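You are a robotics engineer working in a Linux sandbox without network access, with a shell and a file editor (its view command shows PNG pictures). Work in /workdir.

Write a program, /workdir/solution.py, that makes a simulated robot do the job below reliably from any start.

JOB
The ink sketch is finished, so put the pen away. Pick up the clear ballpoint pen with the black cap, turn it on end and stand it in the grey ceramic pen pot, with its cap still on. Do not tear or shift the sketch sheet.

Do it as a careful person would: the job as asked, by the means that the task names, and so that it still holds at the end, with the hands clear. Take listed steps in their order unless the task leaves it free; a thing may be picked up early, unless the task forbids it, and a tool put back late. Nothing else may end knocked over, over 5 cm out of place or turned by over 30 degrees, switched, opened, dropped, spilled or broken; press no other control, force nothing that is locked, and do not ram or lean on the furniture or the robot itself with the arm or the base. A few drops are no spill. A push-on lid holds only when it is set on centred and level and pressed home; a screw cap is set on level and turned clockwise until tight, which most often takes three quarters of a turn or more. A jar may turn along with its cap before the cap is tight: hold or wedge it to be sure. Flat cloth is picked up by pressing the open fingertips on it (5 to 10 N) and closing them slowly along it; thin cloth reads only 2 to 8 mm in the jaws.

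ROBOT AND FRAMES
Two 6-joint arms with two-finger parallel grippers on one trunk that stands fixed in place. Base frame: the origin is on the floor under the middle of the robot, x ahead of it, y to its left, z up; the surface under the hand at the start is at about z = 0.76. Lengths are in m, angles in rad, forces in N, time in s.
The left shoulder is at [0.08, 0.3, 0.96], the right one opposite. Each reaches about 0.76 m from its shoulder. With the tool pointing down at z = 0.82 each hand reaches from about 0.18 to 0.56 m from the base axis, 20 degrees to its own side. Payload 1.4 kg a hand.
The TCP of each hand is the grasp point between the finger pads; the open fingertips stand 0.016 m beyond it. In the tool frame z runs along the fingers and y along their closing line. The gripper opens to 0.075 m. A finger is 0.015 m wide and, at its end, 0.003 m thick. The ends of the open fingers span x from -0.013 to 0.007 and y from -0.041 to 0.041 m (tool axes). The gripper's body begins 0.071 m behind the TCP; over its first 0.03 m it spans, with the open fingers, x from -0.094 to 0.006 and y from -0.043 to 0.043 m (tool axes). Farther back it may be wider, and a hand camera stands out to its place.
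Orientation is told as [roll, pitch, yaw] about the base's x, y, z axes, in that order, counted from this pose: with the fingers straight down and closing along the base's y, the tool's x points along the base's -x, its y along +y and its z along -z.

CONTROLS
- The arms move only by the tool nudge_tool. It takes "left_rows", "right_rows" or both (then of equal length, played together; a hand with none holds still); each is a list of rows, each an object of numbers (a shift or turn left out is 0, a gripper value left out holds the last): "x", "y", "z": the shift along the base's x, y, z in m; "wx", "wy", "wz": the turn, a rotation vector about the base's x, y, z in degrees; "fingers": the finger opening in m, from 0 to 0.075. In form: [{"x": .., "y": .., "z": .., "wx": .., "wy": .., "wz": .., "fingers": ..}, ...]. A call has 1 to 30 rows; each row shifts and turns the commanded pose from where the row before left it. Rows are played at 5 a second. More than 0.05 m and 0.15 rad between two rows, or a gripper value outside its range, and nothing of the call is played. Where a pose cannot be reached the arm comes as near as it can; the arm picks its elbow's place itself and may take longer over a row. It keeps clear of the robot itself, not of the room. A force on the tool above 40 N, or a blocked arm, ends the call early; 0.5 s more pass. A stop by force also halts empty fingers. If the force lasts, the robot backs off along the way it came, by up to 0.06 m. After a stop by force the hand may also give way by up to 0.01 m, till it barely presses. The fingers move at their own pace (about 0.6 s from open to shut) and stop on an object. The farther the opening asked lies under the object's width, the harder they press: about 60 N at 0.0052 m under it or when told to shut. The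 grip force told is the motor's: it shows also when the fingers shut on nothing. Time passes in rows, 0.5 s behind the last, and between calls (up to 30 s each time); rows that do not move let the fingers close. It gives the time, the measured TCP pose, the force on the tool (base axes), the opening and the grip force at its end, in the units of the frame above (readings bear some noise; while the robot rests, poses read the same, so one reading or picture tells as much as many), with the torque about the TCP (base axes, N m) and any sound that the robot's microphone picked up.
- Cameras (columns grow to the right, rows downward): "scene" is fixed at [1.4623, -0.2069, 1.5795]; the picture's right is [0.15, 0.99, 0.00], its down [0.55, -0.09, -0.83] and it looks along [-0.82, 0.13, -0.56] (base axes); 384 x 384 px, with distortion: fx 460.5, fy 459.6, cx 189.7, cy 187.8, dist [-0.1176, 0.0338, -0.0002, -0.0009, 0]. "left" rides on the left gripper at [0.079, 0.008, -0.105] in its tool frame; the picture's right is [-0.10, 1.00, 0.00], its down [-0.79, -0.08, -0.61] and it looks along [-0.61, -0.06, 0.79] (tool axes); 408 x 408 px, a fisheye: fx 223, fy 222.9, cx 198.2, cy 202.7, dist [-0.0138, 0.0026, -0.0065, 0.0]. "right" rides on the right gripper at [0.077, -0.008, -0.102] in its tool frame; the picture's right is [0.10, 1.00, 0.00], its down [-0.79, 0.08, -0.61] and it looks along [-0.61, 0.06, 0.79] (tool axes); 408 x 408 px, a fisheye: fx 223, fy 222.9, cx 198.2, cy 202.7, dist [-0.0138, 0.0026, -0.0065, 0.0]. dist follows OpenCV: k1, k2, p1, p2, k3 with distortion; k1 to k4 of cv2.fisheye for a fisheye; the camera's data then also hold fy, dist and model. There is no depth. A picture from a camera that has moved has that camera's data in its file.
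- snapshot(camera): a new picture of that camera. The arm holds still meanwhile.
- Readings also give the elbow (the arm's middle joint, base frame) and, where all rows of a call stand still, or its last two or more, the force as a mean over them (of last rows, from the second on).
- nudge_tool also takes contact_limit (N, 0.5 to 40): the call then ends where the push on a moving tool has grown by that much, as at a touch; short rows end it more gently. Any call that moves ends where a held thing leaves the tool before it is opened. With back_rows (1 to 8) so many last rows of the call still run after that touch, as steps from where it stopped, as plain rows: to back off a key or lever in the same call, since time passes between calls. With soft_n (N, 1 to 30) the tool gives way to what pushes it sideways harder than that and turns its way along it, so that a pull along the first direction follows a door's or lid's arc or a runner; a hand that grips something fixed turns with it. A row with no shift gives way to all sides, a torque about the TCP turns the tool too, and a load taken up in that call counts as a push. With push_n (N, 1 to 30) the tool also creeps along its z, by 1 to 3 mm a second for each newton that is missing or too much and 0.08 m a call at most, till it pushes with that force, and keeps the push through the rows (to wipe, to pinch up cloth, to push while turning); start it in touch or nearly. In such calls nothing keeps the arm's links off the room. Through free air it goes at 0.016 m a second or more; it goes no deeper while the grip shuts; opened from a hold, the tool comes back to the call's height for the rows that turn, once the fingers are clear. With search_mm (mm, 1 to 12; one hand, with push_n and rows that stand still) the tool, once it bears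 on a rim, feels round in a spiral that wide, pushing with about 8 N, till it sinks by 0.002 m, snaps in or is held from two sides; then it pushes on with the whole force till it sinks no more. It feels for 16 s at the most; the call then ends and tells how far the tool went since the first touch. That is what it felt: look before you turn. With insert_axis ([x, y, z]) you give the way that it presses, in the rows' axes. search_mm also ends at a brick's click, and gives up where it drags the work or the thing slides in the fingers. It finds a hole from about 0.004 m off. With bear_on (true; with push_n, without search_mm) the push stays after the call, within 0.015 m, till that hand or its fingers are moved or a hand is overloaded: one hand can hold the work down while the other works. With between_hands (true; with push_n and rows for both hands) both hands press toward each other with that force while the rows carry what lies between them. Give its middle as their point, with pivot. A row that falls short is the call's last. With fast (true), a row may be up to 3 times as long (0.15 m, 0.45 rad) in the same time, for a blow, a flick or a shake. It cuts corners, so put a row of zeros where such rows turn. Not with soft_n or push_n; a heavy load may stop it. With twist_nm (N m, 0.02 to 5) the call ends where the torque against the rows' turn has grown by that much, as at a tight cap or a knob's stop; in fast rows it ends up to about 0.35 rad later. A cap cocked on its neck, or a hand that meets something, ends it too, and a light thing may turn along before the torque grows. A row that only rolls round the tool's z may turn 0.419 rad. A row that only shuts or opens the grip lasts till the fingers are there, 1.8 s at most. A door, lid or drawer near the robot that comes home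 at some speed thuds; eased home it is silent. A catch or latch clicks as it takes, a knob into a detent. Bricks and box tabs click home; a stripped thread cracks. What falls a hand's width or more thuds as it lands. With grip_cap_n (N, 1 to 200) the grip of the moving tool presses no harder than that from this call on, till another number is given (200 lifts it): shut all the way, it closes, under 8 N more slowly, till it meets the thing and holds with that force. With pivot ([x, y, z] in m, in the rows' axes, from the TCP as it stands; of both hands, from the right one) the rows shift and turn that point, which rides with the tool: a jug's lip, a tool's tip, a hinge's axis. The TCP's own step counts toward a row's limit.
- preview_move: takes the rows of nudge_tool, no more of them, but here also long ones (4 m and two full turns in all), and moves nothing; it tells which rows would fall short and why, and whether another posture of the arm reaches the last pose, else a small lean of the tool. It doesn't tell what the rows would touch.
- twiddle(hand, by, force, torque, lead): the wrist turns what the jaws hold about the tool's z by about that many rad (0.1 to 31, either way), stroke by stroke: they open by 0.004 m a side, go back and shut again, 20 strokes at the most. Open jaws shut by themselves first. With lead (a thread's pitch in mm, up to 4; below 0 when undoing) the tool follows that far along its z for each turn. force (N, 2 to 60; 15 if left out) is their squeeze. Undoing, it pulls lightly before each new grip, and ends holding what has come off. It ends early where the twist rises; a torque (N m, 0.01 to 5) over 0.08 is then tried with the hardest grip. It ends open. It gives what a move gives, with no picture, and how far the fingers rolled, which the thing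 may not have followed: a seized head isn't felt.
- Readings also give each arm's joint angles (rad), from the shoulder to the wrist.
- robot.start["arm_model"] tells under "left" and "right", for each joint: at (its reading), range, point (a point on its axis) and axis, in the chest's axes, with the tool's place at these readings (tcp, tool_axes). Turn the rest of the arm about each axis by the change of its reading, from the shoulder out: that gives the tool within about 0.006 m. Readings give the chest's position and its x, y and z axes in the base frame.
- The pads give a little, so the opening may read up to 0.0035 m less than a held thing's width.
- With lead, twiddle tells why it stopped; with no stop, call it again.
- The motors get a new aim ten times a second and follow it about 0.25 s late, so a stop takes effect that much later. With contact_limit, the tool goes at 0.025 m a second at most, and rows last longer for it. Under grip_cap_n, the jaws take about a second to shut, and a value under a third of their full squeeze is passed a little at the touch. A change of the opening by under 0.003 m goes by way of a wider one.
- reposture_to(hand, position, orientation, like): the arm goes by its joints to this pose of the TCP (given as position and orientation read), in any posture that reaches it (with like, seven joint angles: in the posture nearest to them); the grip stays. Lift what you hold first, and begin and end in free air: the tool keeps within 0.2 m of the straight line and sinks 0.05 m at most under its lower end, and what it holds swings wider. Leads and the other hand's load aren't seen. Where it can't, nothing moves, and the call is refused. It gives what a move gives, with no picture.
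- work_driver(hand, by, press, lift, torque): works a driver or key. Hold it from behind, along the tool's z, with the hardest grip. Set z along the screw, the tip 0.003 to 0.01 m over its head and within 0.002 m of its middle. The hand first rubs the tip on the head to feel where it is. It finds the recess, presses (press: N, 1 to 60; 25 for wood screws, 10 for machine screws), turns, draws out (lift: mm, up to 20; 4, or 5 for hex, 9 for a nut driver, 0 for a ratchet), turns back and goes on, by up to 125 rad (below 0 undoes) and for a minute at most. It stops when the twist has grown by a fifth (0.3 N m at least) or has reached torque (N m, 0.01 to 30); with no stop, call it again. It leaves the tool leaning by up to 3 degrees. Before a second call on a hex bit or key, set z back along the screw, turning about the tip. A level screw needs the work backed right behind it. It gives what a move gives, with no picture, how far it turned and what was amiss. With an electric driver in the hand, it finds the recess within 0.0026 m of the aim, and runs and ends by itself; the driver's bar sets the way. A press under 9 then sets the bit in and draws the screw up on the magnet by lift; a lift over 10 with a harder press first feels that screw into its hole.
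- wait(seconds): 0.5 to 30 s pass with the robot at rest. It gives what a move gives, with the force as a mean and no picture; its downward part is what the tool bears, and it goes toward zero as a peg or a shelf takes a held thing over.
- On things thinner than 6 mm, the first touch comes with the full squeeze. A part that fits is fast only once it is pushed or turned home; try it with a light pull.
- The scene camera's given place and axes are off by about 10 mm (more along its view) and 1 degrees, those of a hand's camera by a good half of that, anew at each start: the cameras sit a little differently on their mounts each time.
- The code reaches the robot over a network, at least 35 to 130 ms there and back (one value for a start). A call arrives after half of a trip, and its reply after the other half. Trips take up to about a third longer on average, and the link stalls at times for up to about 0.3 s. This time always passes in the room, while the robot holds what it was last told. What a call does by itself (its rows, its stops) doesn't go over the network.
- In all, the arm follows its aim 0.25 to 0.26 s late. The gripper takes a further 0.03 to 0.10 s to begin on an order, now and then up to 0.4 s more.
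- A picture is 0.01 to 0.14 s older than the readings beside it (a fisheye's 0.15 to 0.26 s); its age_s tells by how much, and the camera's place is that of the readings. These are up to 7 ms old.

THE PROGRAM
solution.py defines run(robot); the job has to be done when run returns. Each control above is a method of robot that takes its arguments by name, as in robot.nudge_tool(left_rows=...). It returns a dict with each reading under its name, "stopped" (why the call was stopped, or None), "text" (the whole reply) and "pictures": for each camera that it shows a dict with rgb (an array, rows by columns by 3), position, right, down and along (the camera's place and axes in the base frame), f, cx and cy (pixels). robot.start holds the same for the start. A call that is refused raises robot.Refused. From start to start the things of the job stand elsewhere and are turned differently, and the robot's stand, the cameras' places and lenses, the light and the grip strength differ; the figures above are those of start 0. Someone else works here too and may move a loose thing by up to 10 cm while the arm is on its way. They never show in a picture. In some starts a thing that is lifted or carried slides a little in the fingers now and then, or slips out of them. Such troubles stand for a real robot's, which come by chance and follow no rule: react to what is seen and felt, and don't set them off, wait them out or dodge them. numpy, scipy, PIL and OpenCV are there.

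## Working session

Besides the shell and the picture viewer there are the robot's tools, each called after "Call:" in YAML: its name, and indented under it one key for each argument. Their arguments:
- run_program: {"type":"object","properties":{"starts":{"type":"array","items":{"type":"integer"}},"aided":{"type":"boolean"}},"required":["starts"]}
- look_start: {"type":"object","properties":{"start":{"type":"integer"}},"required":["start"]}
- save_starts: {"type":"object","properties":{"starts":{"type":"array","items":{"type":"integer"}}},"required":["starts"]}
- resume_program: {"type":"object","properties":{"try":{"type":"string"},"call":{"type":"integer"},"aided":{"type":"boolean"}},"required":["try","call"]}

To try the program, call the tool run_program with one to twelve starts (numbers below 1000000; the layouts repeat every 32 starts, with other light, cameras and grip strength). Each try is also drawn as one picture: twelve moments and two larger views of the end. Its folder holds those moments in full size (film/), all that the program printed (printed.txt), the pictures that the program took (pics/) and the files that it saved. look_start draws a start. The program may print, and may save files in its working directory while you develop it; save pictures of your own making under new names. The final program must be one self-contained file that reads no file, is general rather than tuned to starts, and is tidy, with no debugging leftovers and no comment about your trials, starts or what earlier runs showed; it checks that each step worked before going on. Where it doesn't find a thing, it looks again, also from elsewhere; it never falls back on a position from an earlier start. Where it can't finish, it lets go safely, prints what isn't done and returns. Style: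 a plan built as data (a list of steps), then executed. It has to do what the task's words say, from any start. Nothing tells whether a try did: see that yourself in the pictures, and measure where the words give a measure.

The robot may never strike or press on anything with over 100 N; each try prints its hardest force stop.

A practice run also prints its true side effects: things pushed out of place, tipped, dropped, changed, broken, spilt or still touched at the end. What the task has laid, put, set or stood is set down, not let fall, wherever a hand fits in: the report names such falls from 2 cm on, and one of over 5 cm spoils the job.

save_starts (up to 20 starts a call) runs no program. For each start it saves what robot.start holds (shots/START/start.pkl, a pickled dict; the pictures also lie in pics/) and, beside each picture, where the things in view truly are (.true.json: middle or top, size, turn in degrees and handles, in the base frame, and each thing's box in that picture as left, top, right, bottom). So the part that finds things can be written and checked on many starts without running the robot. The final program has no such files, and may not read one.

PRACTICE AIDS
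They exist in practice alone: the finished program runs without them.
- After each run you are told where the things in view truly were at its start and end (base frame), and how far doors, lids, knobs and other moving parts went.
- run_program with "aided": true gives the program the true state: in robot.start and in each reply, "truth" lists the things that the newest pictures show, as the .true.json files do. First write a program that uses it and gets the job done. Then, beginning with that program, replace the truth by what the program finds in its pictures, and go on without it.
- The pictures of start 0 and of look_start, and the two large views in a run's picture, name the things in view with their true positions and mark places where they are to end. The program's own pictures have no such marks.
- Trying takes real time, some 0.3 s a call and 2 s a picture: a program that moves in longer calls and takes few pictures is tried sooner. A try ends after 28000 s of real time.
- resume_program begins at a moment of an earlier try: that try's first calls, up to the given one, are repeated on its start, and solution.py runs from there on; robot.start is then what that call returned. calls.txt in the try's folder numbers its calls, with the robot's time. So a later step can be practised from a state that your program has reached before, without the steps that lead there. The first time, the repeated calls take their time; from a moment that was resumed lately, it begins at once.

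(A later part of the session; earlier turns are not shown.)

```bash
cd /workdir; ls; ls dev; wc -l src/*.py; cat src/h_job.py
```

```text
dev
pics
runs
shots
solution.py
src
start0
base.py
build.sh
calls.py
cam.py
data.py
e1.py
e2.py
e3.py
e4.py
faults.py
h.png
kin.py
m0.png
m1.png
m2.png
m3.png
marg.py
mkfault.py
mont.py
msgs.py
raw.py
rec.py
show.py
sub.py
summ.py
t_all.py
t_any.py
t_cand.py
t_cast.py
t_cast2.py
t_cast3.py
t_cast4.py
t_close.py
t_cover.py
t_enter.py
t_far.py
t_feat.py
t_gap.py
t_map.py
t_moved.py
t_near.py
t_pens.py
t_plan.py
t_r2.py
t_rel.py
t_route.py
t_route2.py
t_sens.py
t_sens2.py
t_sens3.py
t_stand.py
t_stand2.py
t_stand3.py
t_survey.py
t_tip.py
t_tipfalse.py
t_tipshow.py
t_weak.py
track.py
vis.py
x1.py
x2.py
   65 src/a_head.py
  120 src/b_view.py
  136 src/c_pen.py
  112 src/d_pot.py
   44 src/d_qcheck.py
   59 src/e_table.py
  242 src/f_arm.py
  145 src/g_plan.py
  305 src/h_job.py
 1228 total
# ---------------------------------------------------------------- the job

VIEWPOINTS = [(side, Pose(np.array(point), *np.radians(turn))) for side, point, turn in [
    ("right", (0.38, -0.25, 1.05), (0, 32)),
    ("right", (0.34, -0.12, 1.03), (35, 12)),
    ("left", (0.38, 0.22, 1.03), (-20, 22)),
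    ("left", (0.30, 0.32, 1.01), (0, 6)),
    ("left", (0.52, 0.14, 1.00), (-20, 30)),
    ("left", (0.36, 0.08, 0.99), (-50, 10)),
    ("left", (0.42, 0.36, 1.02), (30, 30)),
    ("left", (0.32, 0.33, 1.00), (70, 18)),
    ("right", (0.52, -0.14, 1.00), (20, 30)),
    ("right", (0.30, -0.32, 1.01), (0, 6)),
    ("right", (0.52, -0.32, 1.03), (-10, 35)),
]]
USUAL_VIEWPOINTS = 4
PICK_OPENING = 0.034
EASED_OPENING = 0.02                # frees the pen while the fingertips are still within the rim
NUDGED = 0.12                       # how far someone may have moved a thing since it was seen
ROUNDS = 10


class Job:
    """What the robot knows of the scene, and the steps that a plan is made of."""

    def __init__(self, robot):
        self.robot = robot
        self.hands = {side: Hand(robot, side) for side in SHOULDER_Y}
        self.pen = self.pot = self.table = None
        self.doubted = []               # where a close look did not bear a sighting out
        self.regrasp = False            # the pen does not sit in the fingers as it should
        self.done = False

    @property
    def held(self):
        """The side and the grip that hold the pen, or None."""
        return next(((side, hand.grip) for side, hand in self.hands.items() if hand.grip), None)

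    def park(self, hand):
        rest = Pose(np.array([0.32, 1.1 * SHOULDER_Y[hand.side], 1.0]), 0.0, 0.2)
        if np.linalg.norm(hand.aim.point - rest.point) > 0.06:
            hand.travel(rest)

    def take_turn(self, side):
        """The hand of that side, with the other one out of its way."""
        for other in self.hands.values():
            if other.side != side:
                self.park(other)
        return self.hands[side]

    def survey(self):
        """Look the table over for the pen, the pot and free room; from more places while one is missing."""
        views, pens, pots = {side: [] for side in self.hands}, [], []

        def study(view):
            for found, sightings in ((None if self.held else find_pen(view), pens), (find_pot(view), pots)):
                if found:
                    doubts = sum(np.linalg.norm(found[0] - place) < 0.06 for place in self.doubted)
                    trust = 2 * found.score - 1 - np.linalg.norm(found[0] - view.place) - 0.3 * doubts
                    sightings.append((trust, found))

        for count, (side, pose) in enumerate(VIEWPOINTS):
            sure = [any(trust > 0.3 for trust, _ in sightings) for sightings in (pens, pots)]
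            if count >= USUAL_VIEWPOINTS and (sure[0] or self.held) and sure[1]:
                break
            if any(apart(pose, snag) < 0.1 for snag in self.hands[side].snags):
                continue
            hand = self.take_turn(side)
            hand.travel(pose)
            views[side].append(hand.look())
            study(views[side][-1])
        else:
            for hand in self.hands.values():
                self.park(hand)
            picture = self.robot.snapshot(camera="scene")["pictures"]["scene"]
            study(View(picture, colour_gains(picture)))
        pen, self.pot = (max(s, key=lambda sighting: sighting[0])[1] if s else None for s in (pens, pots))
        snags = {side: hand.snags for side, hand in self.hands.items()}
        self.table = TableMap(views.values(), pen, snags, earlier=self.table)
        self.pen = self.pen if self.held else pen

    def room_at_pot(self, view, pose):
        """How far a pose keeps the hand from the pot, which is looked for again if it may have come close."""
        if not self.pot:
            return np.inf
        if hand_room(pose, beside_pot(self.pot)) < NUDGED:
            pot = find_pot(view, near=self.pot.rim) or find_pot(view)
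            if pot and np.linalg.norm(pot.rim - self.pot.rim) < NUDGED:
                self.pot = pot
        return hand_room(pose, beside_pot(self.pot))

    def doubt_pen(self):
        self.doubted.append(self.pen.mouth)
        self.pen = None

    def see_pen(self, hand, grip, table_error=0.0):
        """Look at the pen from close by. Tells how far the pinch is off, along the pen and across it."""
        view = hand.look()
        view.place -= table_error * UP
        pen = find_pen(view, near=self.pen)
        if pen is None:
            self.doubt_pen()
            raise Setback("the pen is not where it was seen")
        self.pen = pen
        goal = grip_pose(grip, pen)
        margins = [reach_margin(hand.side, pose) for pose in (goal, shifted(goal, HOVER * UP))]
        if min(*margins, self.room_at_pot(view, goal)) < 0 or abs(wrap(goal.yaw - hand.pose.yaw)) > 0.6:
            raise Setback("the pen does not lie as planned")
        offset = hand.pose.point - goal.point
        print(f"  pen seen {pen.mouth.round(3)} {np.degrees(pen.heading):.0f} s {pen.score:.2f} off {(1000 * offset).round()}")  # DEBUG
        return abs(offset @ level(pen.heading)), abs(offset @ level(pen.heading + np.pi / 2))

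    def line_up(self, hand, grip, approach, most_along, table_error=0.0):
        """Repeat an approach until a look shows the pen between the open fingers."""
        for slack in (0, 0, 0.002, 0.004):
            approach()
            along, across = self.see_pen(hand, grip, table_error)
            if along < most_along + slack and across < 0.005 + slack:
                return
        hand.snags.append(hand.pose)
        raise Setback("the fingers do not line up with the pen")

    def pick(self, hand, grip):
        """Take the lying pen by its barrel."""
        hand.travel(grip_pose(grip, self.pen, HOVER))
        hand.fingers(PICK_OPENING)
        self.see_pen(hand, grip)
        hand.move(grip_pose(grip, self.pen, HOVER))
        hand.come_down(grip_pose(grip, self.pen, 0.035))
        self.see_pen(hand, grip)
        self.line_up(hand, grip, lambda: hand.come_down(grip_pose(grip, self.pen, 0.02)), 0.012)

        if not hand.sink(PEN_AXIS_Z - 0.02):
            raise Setback("the fingers did not meet the table")
        table_error = hand.pose.point[2] - PEN_AXIS_Z
        print(f"  table error {table_error * 1000:.1f}")  # DEBUG
        self.see_pen(hand, grip, table_error)

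        def straddle():
            hand.come_down(grip_pose(grip, self.pen, table_error + 0.007))
            hand.sink(PEN_AXIS_Z + table_error + 0.0008)

        self.line_up(hand, grip, straddle, 0.006, table_error)
        hand.fingers(0.0)
        if not hand.holds_pen:
            self.doubt_pen()
            raise Setback("the fingers did not close on the pen")
        hand.grip = grip
        hand.lift(0.05, pace=0.01)
        hand.look()  # DEBUG

    def set_down(self, hand):
        """Lower the held pen until it rests on something, and let go."""
        if not hand.sink(PEN_AXIS_Z - 0.02):
            raise Setback("the pen did not meet the table")
        print(f"  lay error {(hand.pose.point[2] - PEN_AXIS_Z) * 1000:.1f}")  # DEBUG
        hand.fingers(PICK_OPENING)
        hand.grip, self.pen, self.regrasp = None, None, False
        hand.lift(HOVER, pace=0.01)

    def lay(self, hand, place):
        """Lay the held pen on a free spot of the table."""
        grip = hand.grip
        hand.travel(grip_pose(grip, place, HOVER))
        if self.room_at_pot(hand.look(), grip_pose(grip, place)) < 0:
            raise Setback("the pot stands in the way")
        hand.come_down(grip_pose(grip, place, 0.022))
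        self.set_down(hand)
        self.pen = find_pen(hand.look(), near=place)
        if self.pen is None:
            raise Setback("the pen does not lie where it was laid")

    def see_pot(self, hand, anywhere=False):
        view = hand.look()
        pot = find_pot(view, near=self.pot.rim) or (anywhere and find_pot(view))
        print(f"  pot seen {pot and (pot.rim.round(3), round(pot.score, 2))}")  # DEBUG
        if not pot:
            if anywhere:
                self.doubted.append(self.pot.rim)
                self.pot = None
            raise Setback("the pot is not where it was seen")
        self.pot = pot
        return view

    def face_pot(self, hand):
        """Bring the held pen, on end, before the pot. Gives the yaw and the tilt for going in."""
        for _ in range(4):
            score, yaw, tilt = best_entry(hand.side, hand.grip, self.pot, self.table)
            if score == -np.inf:
                raise Setback("the pot is out of this hand's reach")
            rim = np.append(self.pot.rim[:2], TABLE_Z + POT_HEIGHT)
            before = entry_pose(hand.grip, rim, yaw, tilt, RIM_GAP + 0.015, STAND_OFF)
            hand.travel(before._replace(pitch=np.radians(55)))
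            self.see_pot(hand, anywhere=True)
            if np.linalg.norm((self.pot.rim - rim)[:2]) < 0.02:
                return yaw, tilt
        raise Setback("the pot does not stay in one place")

    def stand(self, hand):
        """Turn the held pen on end, lower it into the pot until it stands, and let go."""
        grip = hand.grip
        yaw, tilt = self.face_pot(hand)

        def entry(height, short=0.005):
            return entry_pose(grip, self.pot.rim, yaw, tilt, height, short)

        hand.come_down(entry(0, STAND_OFF))
        self.see_pot(hand)
        for _ in range(3):
            hand.come_down(entry(RIM_GAP))
            blocked = hand.sink(entry(-0.025).point[2], pace=0.003)
            view = self.see_pot(hand)
            pinch = hand.pose.point
            tip = pinch + grip.to_tip * pen_direction(grip, hand.axes)
            centred = np.linalg.norm((pinch - entry(0).point)[:2]) < 0.012
            print(f"  entry blocked {blocked} off {((pinch - entry(0).point) * 1000).round()}")  # DEBUG
            if pen_enters(view, self.pot, pinch, tip) and centred and not blocked:
                break
        else:
            self.regrasp = True
            raise Setback("the pen does not go into the pot")

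        hand.lift(entry(0.025 - POT_DEPTH).point[2] - pinch[2], pace=0.005)
        if not hand.sink(entry(-POT_DEPTH - 0.025).point[2]):
            self.regrasp = True
            raise Setback("the pen did not meet the pot's floor")
        print(f"  floor {((hand.pose.point - entry(-POT_DEPTH).point) * 1000).round()}")  # DEBUG
        hand.look()  # DEBUG
        hand.lift(0.006)
        hand.fingers(EASED_OPENING)
        hand.grip = self.pen = None
        hand.lift(0.02, pace=0.005)
        hand.fingers(PICK_OPENING)
        hand.move(shifted(hand.aim, -0.1 * hand.aim_axes[:, 2]), pace=0.01)

    def confirm(self, hand):
        """See, from beside the pot, that the pen stands in it."""
        grip = STANDING_GRIPS[0]
        rim = np.append(self.pot.rim[:2], TABLE_Z + POT_HEIGHT)
        _, yaw, _ = best_entry(hand.side, grip, self.pot, self.table)
        for turn in (0, 0.5, -0.5):
            pose = entry_pose(grip, rim, yaw + turn, 0.0, -0.02, 0.11)
            if reach_margin(hand.side, pose) > 0.005:
                hand.travel(pose)
                view = hand.look()
                pot = find_pot(view, near=rim) or find_pot(view)
                print(f"  standing {pot and (round(pot.score, 2), round(standing_score(view, pot), 2))}")  # DEBUG
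                if pot and standing_score(view, pot) > 0.7:
                    self.done = True
                    return
        raise Setback("the pen is not seen in the pot")

    def recover(self):
        """After a setback: keep a pen that is still held, and bring the hands up."""
        for hand in self.hands.values():
            if hand.grip:
                hand.fingers(0.0)
                if not hand.holds_pen:
                    hand.grip, self.pen, self.regrasp = None, None, False
            if not hand.grip and hand.opening < 0.025:
                hand.fingers(PICK_OPENING)
            at_pot = hand.aim.pitch > np.radians(50)
            rise = TABLE_Z + (POT_HEIGHT + 0.03 if at_pot else 0.06) - lowest_point(hand.aim, hand.grip)
            if rise > 0.005:
                hand.lift(rise)

    def next_plan(self):
        """Look round as far as needed, and plan the rest of the job."""
        if not (self.pot and (self.pen or self.held)):
            self.survey()
        if not self.pot:
            raise Setback("the pot was not found")
        if not (self.pen or self.held):
            side = min(SHOULDER_Y, key=lambda s: np.linalg.norm(self.pot.rim - shoulder(s)))
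            return [Step("confirm", side, {}), Step("park", side, {})]
        plan = make_plan(self.pen, self.pot, self.table, self.held, self.regrasp)
        if not plan:
            self.doubted += [self.pen.mouth, self.pot.rim]
            self.pot = None
            raise Setback("no way to take the pen to the pot was found")
        return plan

    def attempt(self, planner):
        """Run the steps of one plan, up to the first setback."""
        try:
            self.recover()
            for step in planner():
                print(f"{step.action}: {step.side} hand")
                print("  ", step.details)  # DEBUG
                getattr(self, step.action)(self.take_turn(step.side), **step.details)
        except (Setback, self.robot.Refused) as setback:
            print("setback:", setback)


def run(robot):
    job = Job(robot)
    for _ in range(ROUNDS):
        job.attempt(job.next_plan)
        if job.done:
            loose = any(hand.popped for hand in job.hands.values())
            print("the pen stands in the pot" + ("; not done: its cap was heard to come loose" if loose else ""))
            return
    for anywhere in (False, False, True):
        job.attempt(lambda: make_retreat(job.pen, job.pot, job.table, job.held, anywhere))
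    print("not done: the pen does not stand in the pot")
```

```bash
cd /workdir; cat src/a_head.py src/f_arm.py src/g_plan.py
```

```text
"""Stand the capped ballpoint pen in the pen pot.

The hands look the table over, a plan is built as a list of steps, and the steps are run.
Where no single hand can both take the pen and reach the pot, the plan has one hand lay the
pen on a free spot of the table from which it is taken again. Every step checks its outcome;
after a setback the robot looks again and plans anew.
"""
from collections import namedtuple

import cv2
import numpy as np
from scipy import ndimage
from scipy.optimize import least_squares
from scipy.spatial.transform import Rotation

TABLE_Z = 0.76
UP = np.array([0.0, 0.0, 1.0])
WOOD_REDNESS = 0.85                 # the logarithm of red over blue, where the table top does not shine

PEN_AXIS_Z = TABLE_Z + 0.005
BARREL = 0.126                      # from the writing tip to the mouth of the cap
CAP = 0.038

POT_RADIUS = 0.034
POT_WALL = 0.004
POT_HEIGHT = 0.090
POT_DEPTH = 0.086

PINCH = 0.012                       # how far beyond the TCP a thing lying on the table is held
SHOULDER_Y = {"left": 0.3, "right": -0.3}

Pen = namedtuple("Pen", "mouth heading score")      # heading: from the cap toward the tip
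Pot = namedtuple("Pot", "rim axis score")           # rim: the middle of the opening
Pose = namedtuple("Pose", "point yaw pitch")        # of the pinch; pitch swings the fingers off the camera's side
Grip = namedtuple("Grip", "to_tip tip_side lean")   # tip_side: the camera is over the tip, not over the cap
Step = namedtuple("Step", "action side details")


class Setback(Exception):
    """A step did not turn out as planned."""


def level(angle):
    """The horizontal unit vector(s) at this azimuth."""
    angle = np.asarray(angle, float)
    return np.stack([np.cos(angle), np.sin(angle), np.zeros_like(angle)], -1)


def azimuth(vector):
    return np.arctan2(vector[..., 1], vector[..., 0])


def unit(vector):
    return vector / (np.linalg.norm(vector, axis=-1, keepdims=True) + 1e-12)


def wrap(angle):
    return (angle + np.pi) % (2 * np.pi) - np.pi


def grid(*axes):
    """Every combination of the given values, one flat array per axis."""
    return [a.ravel() for a in np.meshgrid(*axes, indexing="ij")]


# ---------------------------------------------------------------- the arms

def tool_axes(pose):
    """The tool's x, y and z axes as the columns of a matrix, for one pose or many."""
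    yaw, pitch = np.broadcast_arrays(pose.yaw, pose.pitch)
    sine, cosine = np.sin(pitch)[..., None], np.cos(pitch)[..., None]
    return np.stack([-cosine * level(yaw) - sine * UP, level(yaw + np.pi / 2),
                     sine * level(yaw) - cosine * UP], -1)


def shifted(pose, shift):
    return pose._replace(point=pose.point + shift)


def apart(first, second):
    """How unlike two poses are, in m; a radian counts as 0.1 m."""
    return np.linalg.norm(first.point - second.point, axis=-1) \
        + 0.1 * (np.abs(wrap(first.yaw - second.yaw)) + np.abs(first.pitch - second.pitch))


def waypoints(start, goals, pace):
    """Poses along straight lines from the start through the goals, at most `pace` apart."""
    poses = [start]
    for goal in goals:
        last = poses[-1]
        turn = np.hypot(goal.yaw - last.yaw, goal.pitch - last.pitch)
        count = int(max(np.linalg.norm(goal.point - last.point) / pace, turn / 0.1)) + 1
        poses += [Pose(*(a + (b - a) * (k + 1) / count for a, b in zip(last, goal))) for k in range(count)]
    return poses


def shoulder(side):
    return np.array([0.06, SHOULDER_Y[side], 0.96])


def hand_parts(pose):
    """The middles and radii of balls that outline the fingers, the gripper's body, the wrist and the camera."""
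    balls = np.array([[x, side * y, z, radius] for side in (-1, 1) for x, y, z, radius in [
        (0, 0.02, -0.005, 0.008), (-0.04, 0.02, -0.035, 0.012), (0, 0.045, -0.075, 0.015),
        (-0.045, 0.045, -0.08, 0.015), (-0.085, 0.03, -0.083, 0.017)]]
        + [[-0.044, 0, -0.125, 0.05], [-0.044, 0, -0.166, 0.04], [0.078, 0, -0.104, 0.025]])
    places = np.einsum("...ij,kj->...ki", tool_axes(pose), balls[:, :3] - [0, 0, PINCH])
    return pose.point[..., None, :] + places, balls[:, 3]


def reach_margin(side, pose):
    """Roughly how far, in m, a pose lies inside what the arm can do without meeting the chest."""
    axes = tool_axes(pose)
    x, z = axes[..., 0], axes[..., 2]
    wrist = pose.point - (0.1663 + PINCH) * z - 0.044 * x - shoulder(side)
    ahead, aside = level(azimuth(wrist)), level(azimuth(wrist) + np.pi / 2)
    slope = np.arctan2(z[..., 2], (z * ahead).sum(-1))
    swing = np.arcsin((z * aside).sum(-1))
    unrolled = np.sin(slope)[..., None] * ahead - np.cos(slope)[..., None] * UP
    roll = np.arctan2((np.cross(unrolled, x) * z).sum(-1), (unrolled * x).sum(-1))

    out = (wrist * ahead).sum(-1) - 0.02 - 0.074 * np.cos(slope)
    up = wrist[..., 2] - 0.074 * np.sin(slope)
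    span, upper, fore = np.hypot(out, up), 0.264, 0.2522
    bend = np.arccos(np.clip((span ** 2 - upper ** 2 - fore ** 2) / (2 * upper * fore), -1, 1))
    upper_slope = np.arctan2(up, out) + np.arctan2(fore * np.sin(bend), upper + fore * np.cos(bend))
    nod = upper_slope - bend - 0.24 - slope
    spare_turn = np.minimum.reduce([1.536 - np.abs(nod), 1.5 - np.abs(swing), 2.06 - np.abs(roll),
                                    1.9 - np.abs(azimuth(wrist))])

    parts, radii = hand_parts(pose)
    from_chest = np.linalg.norm(parts - np.clip(parts, [-0.03, -0.41, 0.82], [0.165, 0.41, 0.90]), axis=-1)
    return np.minimum.reduce([upper + fore - span, span - 0.12, 0.12 * spare_turn, (from_chest - radii).min(-1)])


def pen_direction(grip, axes):
    """From the pinch toward the tip of the held pen."""
    return axes @ [np.cos(grip.lean) * (1 if grip.tip_side else -1), 0, np.sin(grip.lean)]


def lowest_point(pose, grip):
    """The height of the lowest part of the hand and of the pen in it."""
    parts, radii = hand_parts(pose)
    hanging = 0.006
    if grip:
        dip = -pen_direction(grip, tool_axes(pose))[..., 2]
        hanging = hanging + np.maximum(grip.to_tip * dip, (grip.to_tip - BARREL - CAP) * dip)
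    return np.minimum((parts[..., 2] - radii).min(-1), pose.point[..., 2] - hanging)


def route(side, start, goal, grip, random):
    """Poses that lead from start to goal, in reach and over what stands on the table: up, across and down."""
    floor = np.array([lowest_point(start, grip), np.inf, np.inf, lowest_point(goal, grip)])
    floor = np.minimum(floor, TABLE_Z + POT_HEIGHT + 0.025)[:, None]

    def cost(ways):
        legs = np.diff(ways, axis=1)
        samples = ways[:, :-1, None] + np.linspace(0, 1, 9)[:, None] * legs[:, :, None]
        poses = Pose(samples[..., :3], samples[..., 3], samples[..., 4])
        margin = reach_margin(side, poses)
        tight = (30 * np.maximum(0.025 - margin, 0)) ** 2 + 100 * np.maximum(0.008 - margin, 0)
        low = (20 * np.maximum(floor - lowest_point(poses, grip), 0)) ** 2
        return np.linalg.norm(legs * [1, 1, 1, 0.1, 0.1], axis=-1).sum(-1) + 0.8 * (tight + low).sum((1, 2))

    def improved(way):
        spread = np.array([[0, 0, 0, 0, 0], [0, 0, 0.05, 0, 0.15], [0.04, 0.04, 0.05, 0.3, 0.3],
                           [0, 0, 0.05, 0, 0.15], [0, 0, 0, 0, 0]])
        for scale in (1, 1, 0.8, 0.6, 0.4, 0.25, 0.15):
            ways = way + scale * spread * np.vstack([np.zeros((1, 5, 5)), random.normal(size=(100, 5, 5))])
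            way = ways[np.argmin(cost(ways))]
        return way

    first, last = (np.array([*pose.point, pose.yaw, pose.pitch]) for pose in (start, goal))
    ways = np.array([improved(np.array([first, first, (first + last) / 2, last, last])) for _ in range(4)])
    return [Pose(stop[:3], stop[3], stop[4]) for stop in ways[np.argmin(cost(ways)), 1:]]


class Hand:
    """One arm. Its joints are soft, so the pose it is aimed at is kept apart from the one it reads."""

    def __init__(self, robot, side):
        self.robot, self.side = robot, side
        self.mount = Mount()
        self.gains = colour_gains(robot.start["pictures"][side])
        self.random = np.random.default_rng(0)
        self.grip = None                # how it holds the pen, if it does
        self.trim = -0.005 * UP         # how far the aim has to lie from the goal of a descent
        self.snags = []                 # the poses where it was held back
        self.popped = False             # a cap was heard to come loose
        self.note(robot.start)
        self.aim_tcp, self.aim_axes = self.tcp, self.axes

    def note(self, reading):
        turn = Rotation.from_euler("xyz", reading[self.side + "_orientation"])
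        self.tcp = np.array(reading[self.side + "_position"], float)
        self.axes = turn.as_matrix() * [-1, 1, -1]
        self.opening = reading[self.side + "_gripper_width"]

    def unwound(self, pose):
        """The same pose, with its yaw on the turn that the wrist can make."""
        ahead = azimuth(pose.point - shoulder(self.side))
        return pose._replace(yaw=ahead + wrap(pose.yaw - ahead))

    def pose_of(self, tcp, axes):
        yaw = azimuth(axes[:, 1]) - np.pi / 2
        return self.unwound(Pose(tcp + PINCH * axes[:, 2], yaw, np.arctan2(axes[:, 2] @ level(yaw), -axes[2, 2])))

    @property
    def pose(self):
        return self.pose_of(self.tcp, self.axes)

    @property
    def aim(self):
        return self.pose_of(self.aim_tcp, self.aim_axes)

    @property
    def lag(self):
        """How far the hand stands above its aim."""
        return self.tcp[2] - self.aim_tcp[2]

    @property
    def holds_pen(self):
        return 0.003 < self.opening < 0.013

    def play(self, rows, **options):
        """Play some rows. Tells what went wrong, if anything did."""
        reading = self.robot.nudge_tool(**{self.side + "_rows": rows}, **options)
        self.note(reading)
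        self.popped = self.popped or "pop" in str(reading.get("heard"))
        signs = [sign for sign in ("out of reach", "leant on something") if sign in reading["text"]]
        if np.linalg.norm(self.tcp - self.aim_tcp) > 0.035:
            signs.append("held back")
        if reading["stopped"] or signs:
            self.aim_tcp, self.aim_axes = self.tcp, self.axes
        return reading["stopped"] or ", ".join(signs)

    def follow(self, poses):
        """Aim at one pose after another. Tells what went wrong, if anything did."""
        for first in range(0, len(poses), 29):
            rows = []
            for pose in poses[first:first + 29]:
                axes = tool_axes(pose)
                tcp = pose.point - PINCH * axes[:, 2]
                twist = Rotation.from_matrix(axes @ self.aim_axes.T).as_rotvec(degrees=True)
                rows.append(dict(zip(("x", "y", "z", "wx", "wy", "wz"), map(float, [*(tcp - self.aim_tcp), *twist]))))
                self.aim_tcp, self.aim_axes = tcp, axes
            trouble = self.play(rows + [{"x": 0.0}])
            if trouble:
                return trouble
        return ""

    def move(self, *goals, pace=0.03):
        """Shift the aim through some poses along straight lines; back off a little where that fails."""
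        poses = waypoints(self.aim, map(self.unwound, goals), pace)
        trouble = self.follow(poses[1:])
        if self.grip and ("held thing" in trouble or not self.holds_pen):
            raise Setback("the pen slipped from the fingers")
        if trouble:
            self.snags.append(self.pose)
            reached = np.argmin([apart(pose, self.pose) for pose in poses[1:]])
            self.follow(waypoints(self.aim, poses[reached::-1][:4], pace)[1:])
            raise Setback(f"the {self.side} hand did not finish its move ({trouble})")

    def travel(self, goal):
        self.move(*route(self.side, self.aim, self.unwound(goal), self.grip, self.random))
        self.trim = -0.005 * UP

    def lift(self, height, pace=0.02):
        self.move(shifted(self.aim, height * UP), pace=pace)

    def fingers(self, opening):
        self.play([{"fingers": opening}] * 3, grip_cap_n=25)

    def come_down(self, goal, run_up=0.03):
        """Reach a pose from above: the joints' friction then always leaves the hand off by the same."""
        above = shifted(goal, self.trim + run_up * UP)
        if self.aim.point[2] < above.point[2] - 0.01:
            self.lift(above.point[2] - self.aim.point[2])
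        self.move(above)
        self.lift(-run_up, pace=0.005)
        if self.lag > 0.015:
            self.snags.append(self.pose)
            raise Setback(f"something is in the {self.side} hand's way")
        self.trim = self.aim.point - self.pose.point

    def sink(self, lowest, pace=0.002):
        """Creep down to a height, or until something bears the hand. Tells whether something does."""
        heights, lags = [self.pose.point[2]], [self.lag]
        while heights[-1] > lowest + 0.0004:
            self.lift(-np.clip(0.7 * (heights[-1] - lowest), 0.0008, pace))
            heights.append(self.pose.point[2])
            lags.append(self.lag)
            still = [lag for lag, height in zip(lags, heights) if height < heights[-1] + 0.0008]
            pressed = lags[-1] - max(np.median(lags[:3]), 0.004)
            if pressed > (0.006 if lags[-1] - still[0] > 0.005 else 0.009):
                self.lift(0.004)
                return True
        return False

    def look(self):
        view = View(self.robot.snapshot(camera=self.side)["pictures"][self.side], self.gains)
        self.mount.learn(view, self.tcp, self.axes, self.opening)
        view.place += self.axes @ self.mount.shift
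        view.hide_gripper(self.tcp, self.axes, self.opening)
        return view


# ---------------------------------------------------------------- planning

HOVER = 0.07                        # above the pen, for the first close look
RIM_GAP = 0.02                      # between the pen's tip and the rim, on the way in
STAND_OFF = 0.07                    # short of the pot, for the close look
ROOMY = 0.03                        # a margin that needs no bettering
CAP_GAP = 0.036                     # from the pinch to the cap, which the fingers must not wedge off

STANDING_GRIPS = [Grip(BARREL - CAP_GAP, True, np.radians(lean)) for lean in (20, 10)]
CARRYING_GRIPS = [Grip(to_tip, tip_side, np.radians(lean)) for to_tip in (BARREL - CAP_GAP, 0.065, 0.04)
                  for tip_side in (False, True) for lean in (0, 10, -10, 20, -20, 30, -30)]


def grip_pose(grip, pen, height=0.0):
    """The pose that pinches a lying pen, or one above it. The fingers lean toward the tip."""
    point = pen.mouth + (BARREL - grip.to_tip) * level(pen.heading) + height * UP
    if grip.tip_side:
        return Pose(point, pen.heading + np.pi, -grip.lean)
    return Pose(point, pen.heading, grip.lean)


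def entry_pose(grip, rim, yaw, tilt, height, short=0.0):
    """The pose that holds the pen on end, its tip at a height over the rim and so far short of the pot."""
    behind = short + (grip.to_tip - POT_DEPTH / 2) * np.sin(tilt)
    point = rim - np.multiply.outer(behind, np.ones(3)) * level(yaw) \
        + np.multiply.outer(height + grip.to_tip * np.cos(tilt), UP)
    return Pose(point, yaw, np.pi / 2 - grip.lean + tilt)


def hand_room(pose, beside):
    """How far the hand stays from things as tall as the pot, given how far places lie beside them."""
    parts, radii = hand_parts(pose)
    over = parts[..., 2] - TABLE_Z - POT_HEIGHT
    return (np.hypot(np.maximum(beside(parts), 0), np.maximum(over, 0)) - radii).min(-1)


def beside_pot(pot):
    return lambda points: np.linalg.norm((points - pot.rim)[..., :2], axis=-1) - POT_RADIUS


def merit(margin):
    """Margins as scores to be added up: 0 when roomy, falling ever faster as they shrink."""
    return -np.maximum(1 - margin / ROOMY, 0) ** 2


def strict_merit(margin):
    return np.where(margin > 0.003, 3 * merit(margin), -np.inf)


def reach_merit(side, *poses):
    return strict_merit(np.minimum.reduce([reach_margin(side, pose) for pose in poses]))


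def room_merit(side, pose, table):
    """How well a pose keeps off what stands on the table, and off where the hand was held back before."""
    snagged = sum(np.maximum(1 - apart(pose, snag) / 0.2, 0) for snag in table.snags[side])
    return merit(hand_room(pose, table.headroom)) - 5 * snagged


def grip_merit(side, grip, pen, table, pot):
    """How well a hand can take, or lay down, a pen that lies there."""
    low = grip_pose(grip, pen)
    score = reach_merit(side, low, shifted(low, HOVER * UP)) + room_merit(side, low, table)
    return score + strict_merit(hand_room(low, beside_pot(pot))) if pot else score


def best_entry(side, grip, pot, table):
    """The merit, yaw and tilt of the best way for a hand to bring the pen into the pot."""
    turn, tilt = np.radians(grid(np.arange(-90, 91, 5), [0, -8, 8, 15]))
    yaw = azimuth(pot.rim - shoulder(side)) + turn
    rim = np.append(pot.rim[:2], TABLE_Z + POT_HEIGHT)
    short, over, inside = (entry_pose(grip, rim, yaw, tilt, *where)
                           for where in ((RIM_GAP, STAND_OFF), (RIM_GAP + 0.02,), (-POT_DEPTH,)))
    stretch = max(np.linalg.norm((rim - shoulder(side))[:2]) - 0.6, 0)
    scores = reach_merit(side, short, over, inside) + room_merit(side, inside, table) \
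        - 0.2 * turn ** 2 - 5 * np.abs(tilt) - 30 * stretch
    best = np.argmax(scores)
    return scores[best], yaw[best], tilt[best]


def resting_places(table, pot, origin):
    """Ways for the pen to lie on a free spot, and the merit of each: best on bare wood, on the way to the pot."""
    points = table_points(0.016).reshape(-1, 3) + (PEN_AXIS_Z - TABLE_Z) * UP
    points = points[table.clearance(points) > 0.02]
    index, heading = grid(np.arange(len(points)), np.radians(np.arange(-180, 180, 10)))
    line = points[index, None] + np.linspace(-CAP, BARREL, 9)[:, None] * level(heading)[:, None]
    clearance = table.clearance(line).min(-1)
    if pot:
        clearance = np.minimum(clearance, beside_pot(pot)(line).min(-1) - 0.05)
    free = clearance > 0.015
    scores = 8 * merit(clearance[free] / 2) - 2 * (table.off_paper(line[free]) == 0).any(-1)
    mouths, goal = points[index[free]], pot.rim if pot else origin
    way = np.linalg.norm(mouths - origin, axis=-1) + np.linalg.norm(mouths - goal, axis=-1)
    return Pen(mouths, heading[free], 1.0), scores - 10 * (way - np.linalg.norm(goal - origin))


def best_place(places, scores):
    best = np.argmax(scores)
    return scores[best], Pen(places.mouth[best], places.heading[best], 1.0)


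def make_plan(pen, pot, table, held, regrasp):
    """The steps that take the pen to the pot, from the table or from the hand that holds it."""
    finishers = {(side, grip): best_entry(side, grip, pot, table)[0] - 1.5 * rank
                 for side in SHOULDER_Y for rank, grip in enumerate(STANDING_GRIPS)}
    finishers = {hold: score for hold, score in finishers.items() if score > -np.inf}
    if held:
        starters = {held: 0.0}
    else:
        starters = {(side, grip): grip_merit(side, grip, pen, table, pot) - grip.lean ** 2 + 5 * grip.to_tip
                    for side in SHOULDER_Y for grip in CARRYING_GRIPS}

    def opening(side, grip):
        return [] if held else [Step("pick", side, {"grip": grip})]

    def ending(side):
        return [Step("stand", side, {}), Step("confirm", side, {}), Step("park", side, {})]

    options = [(starters[hold] + finishers[hold], opening(*hold) + ending(hold[0]))
               for hold in finishers if hold in starters and not regrasp]
    places, place_scores = resting_places(table, pot, pen.mouth)
    if len(place_scores):
        retake = {hold: score + grip_merit(*hold, places, table, pot) for hold, score in finishers.items()}
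        for giver in sorted(starters, key=starters.get, reverse=True)[:12]:
            laying = starters[giver] + place_scores + grip_merit(*giver, places, table, pot)
            for (taker, grip), taking in retake.items():
                score, place = best_place(places, laying + taking)
                relay = [Step("lay", giver[0], {"place": place}), Step("pick", taker, {"grip": grip})]
                options.append((score - 2, opening(*giver) + relay + ending(taker)))
    score, plan = max(options, key=lambda option: option[0], default=(-np.inf, []))
    return plan if score > -np.inf else []


def make_retreat(pen, pot, table, held, anywhere):
    """The steps that leave the hands empty and clear when the job cannot be finished."""
    parking = [Step("park", side, {}) for side in SHOULDER_Y]
    if not held:
        return parking
    places, scores = resting_places(table, pot, pen.mouth)
    if anywhere or not len(scores):
        return [Step("set_down", held[0], {})] + parking
    _, place = best_place(places, scores + grip_merit(*held, places, table, pot))
    return [Step("lay", held[0], {"place": place})] + parking
```

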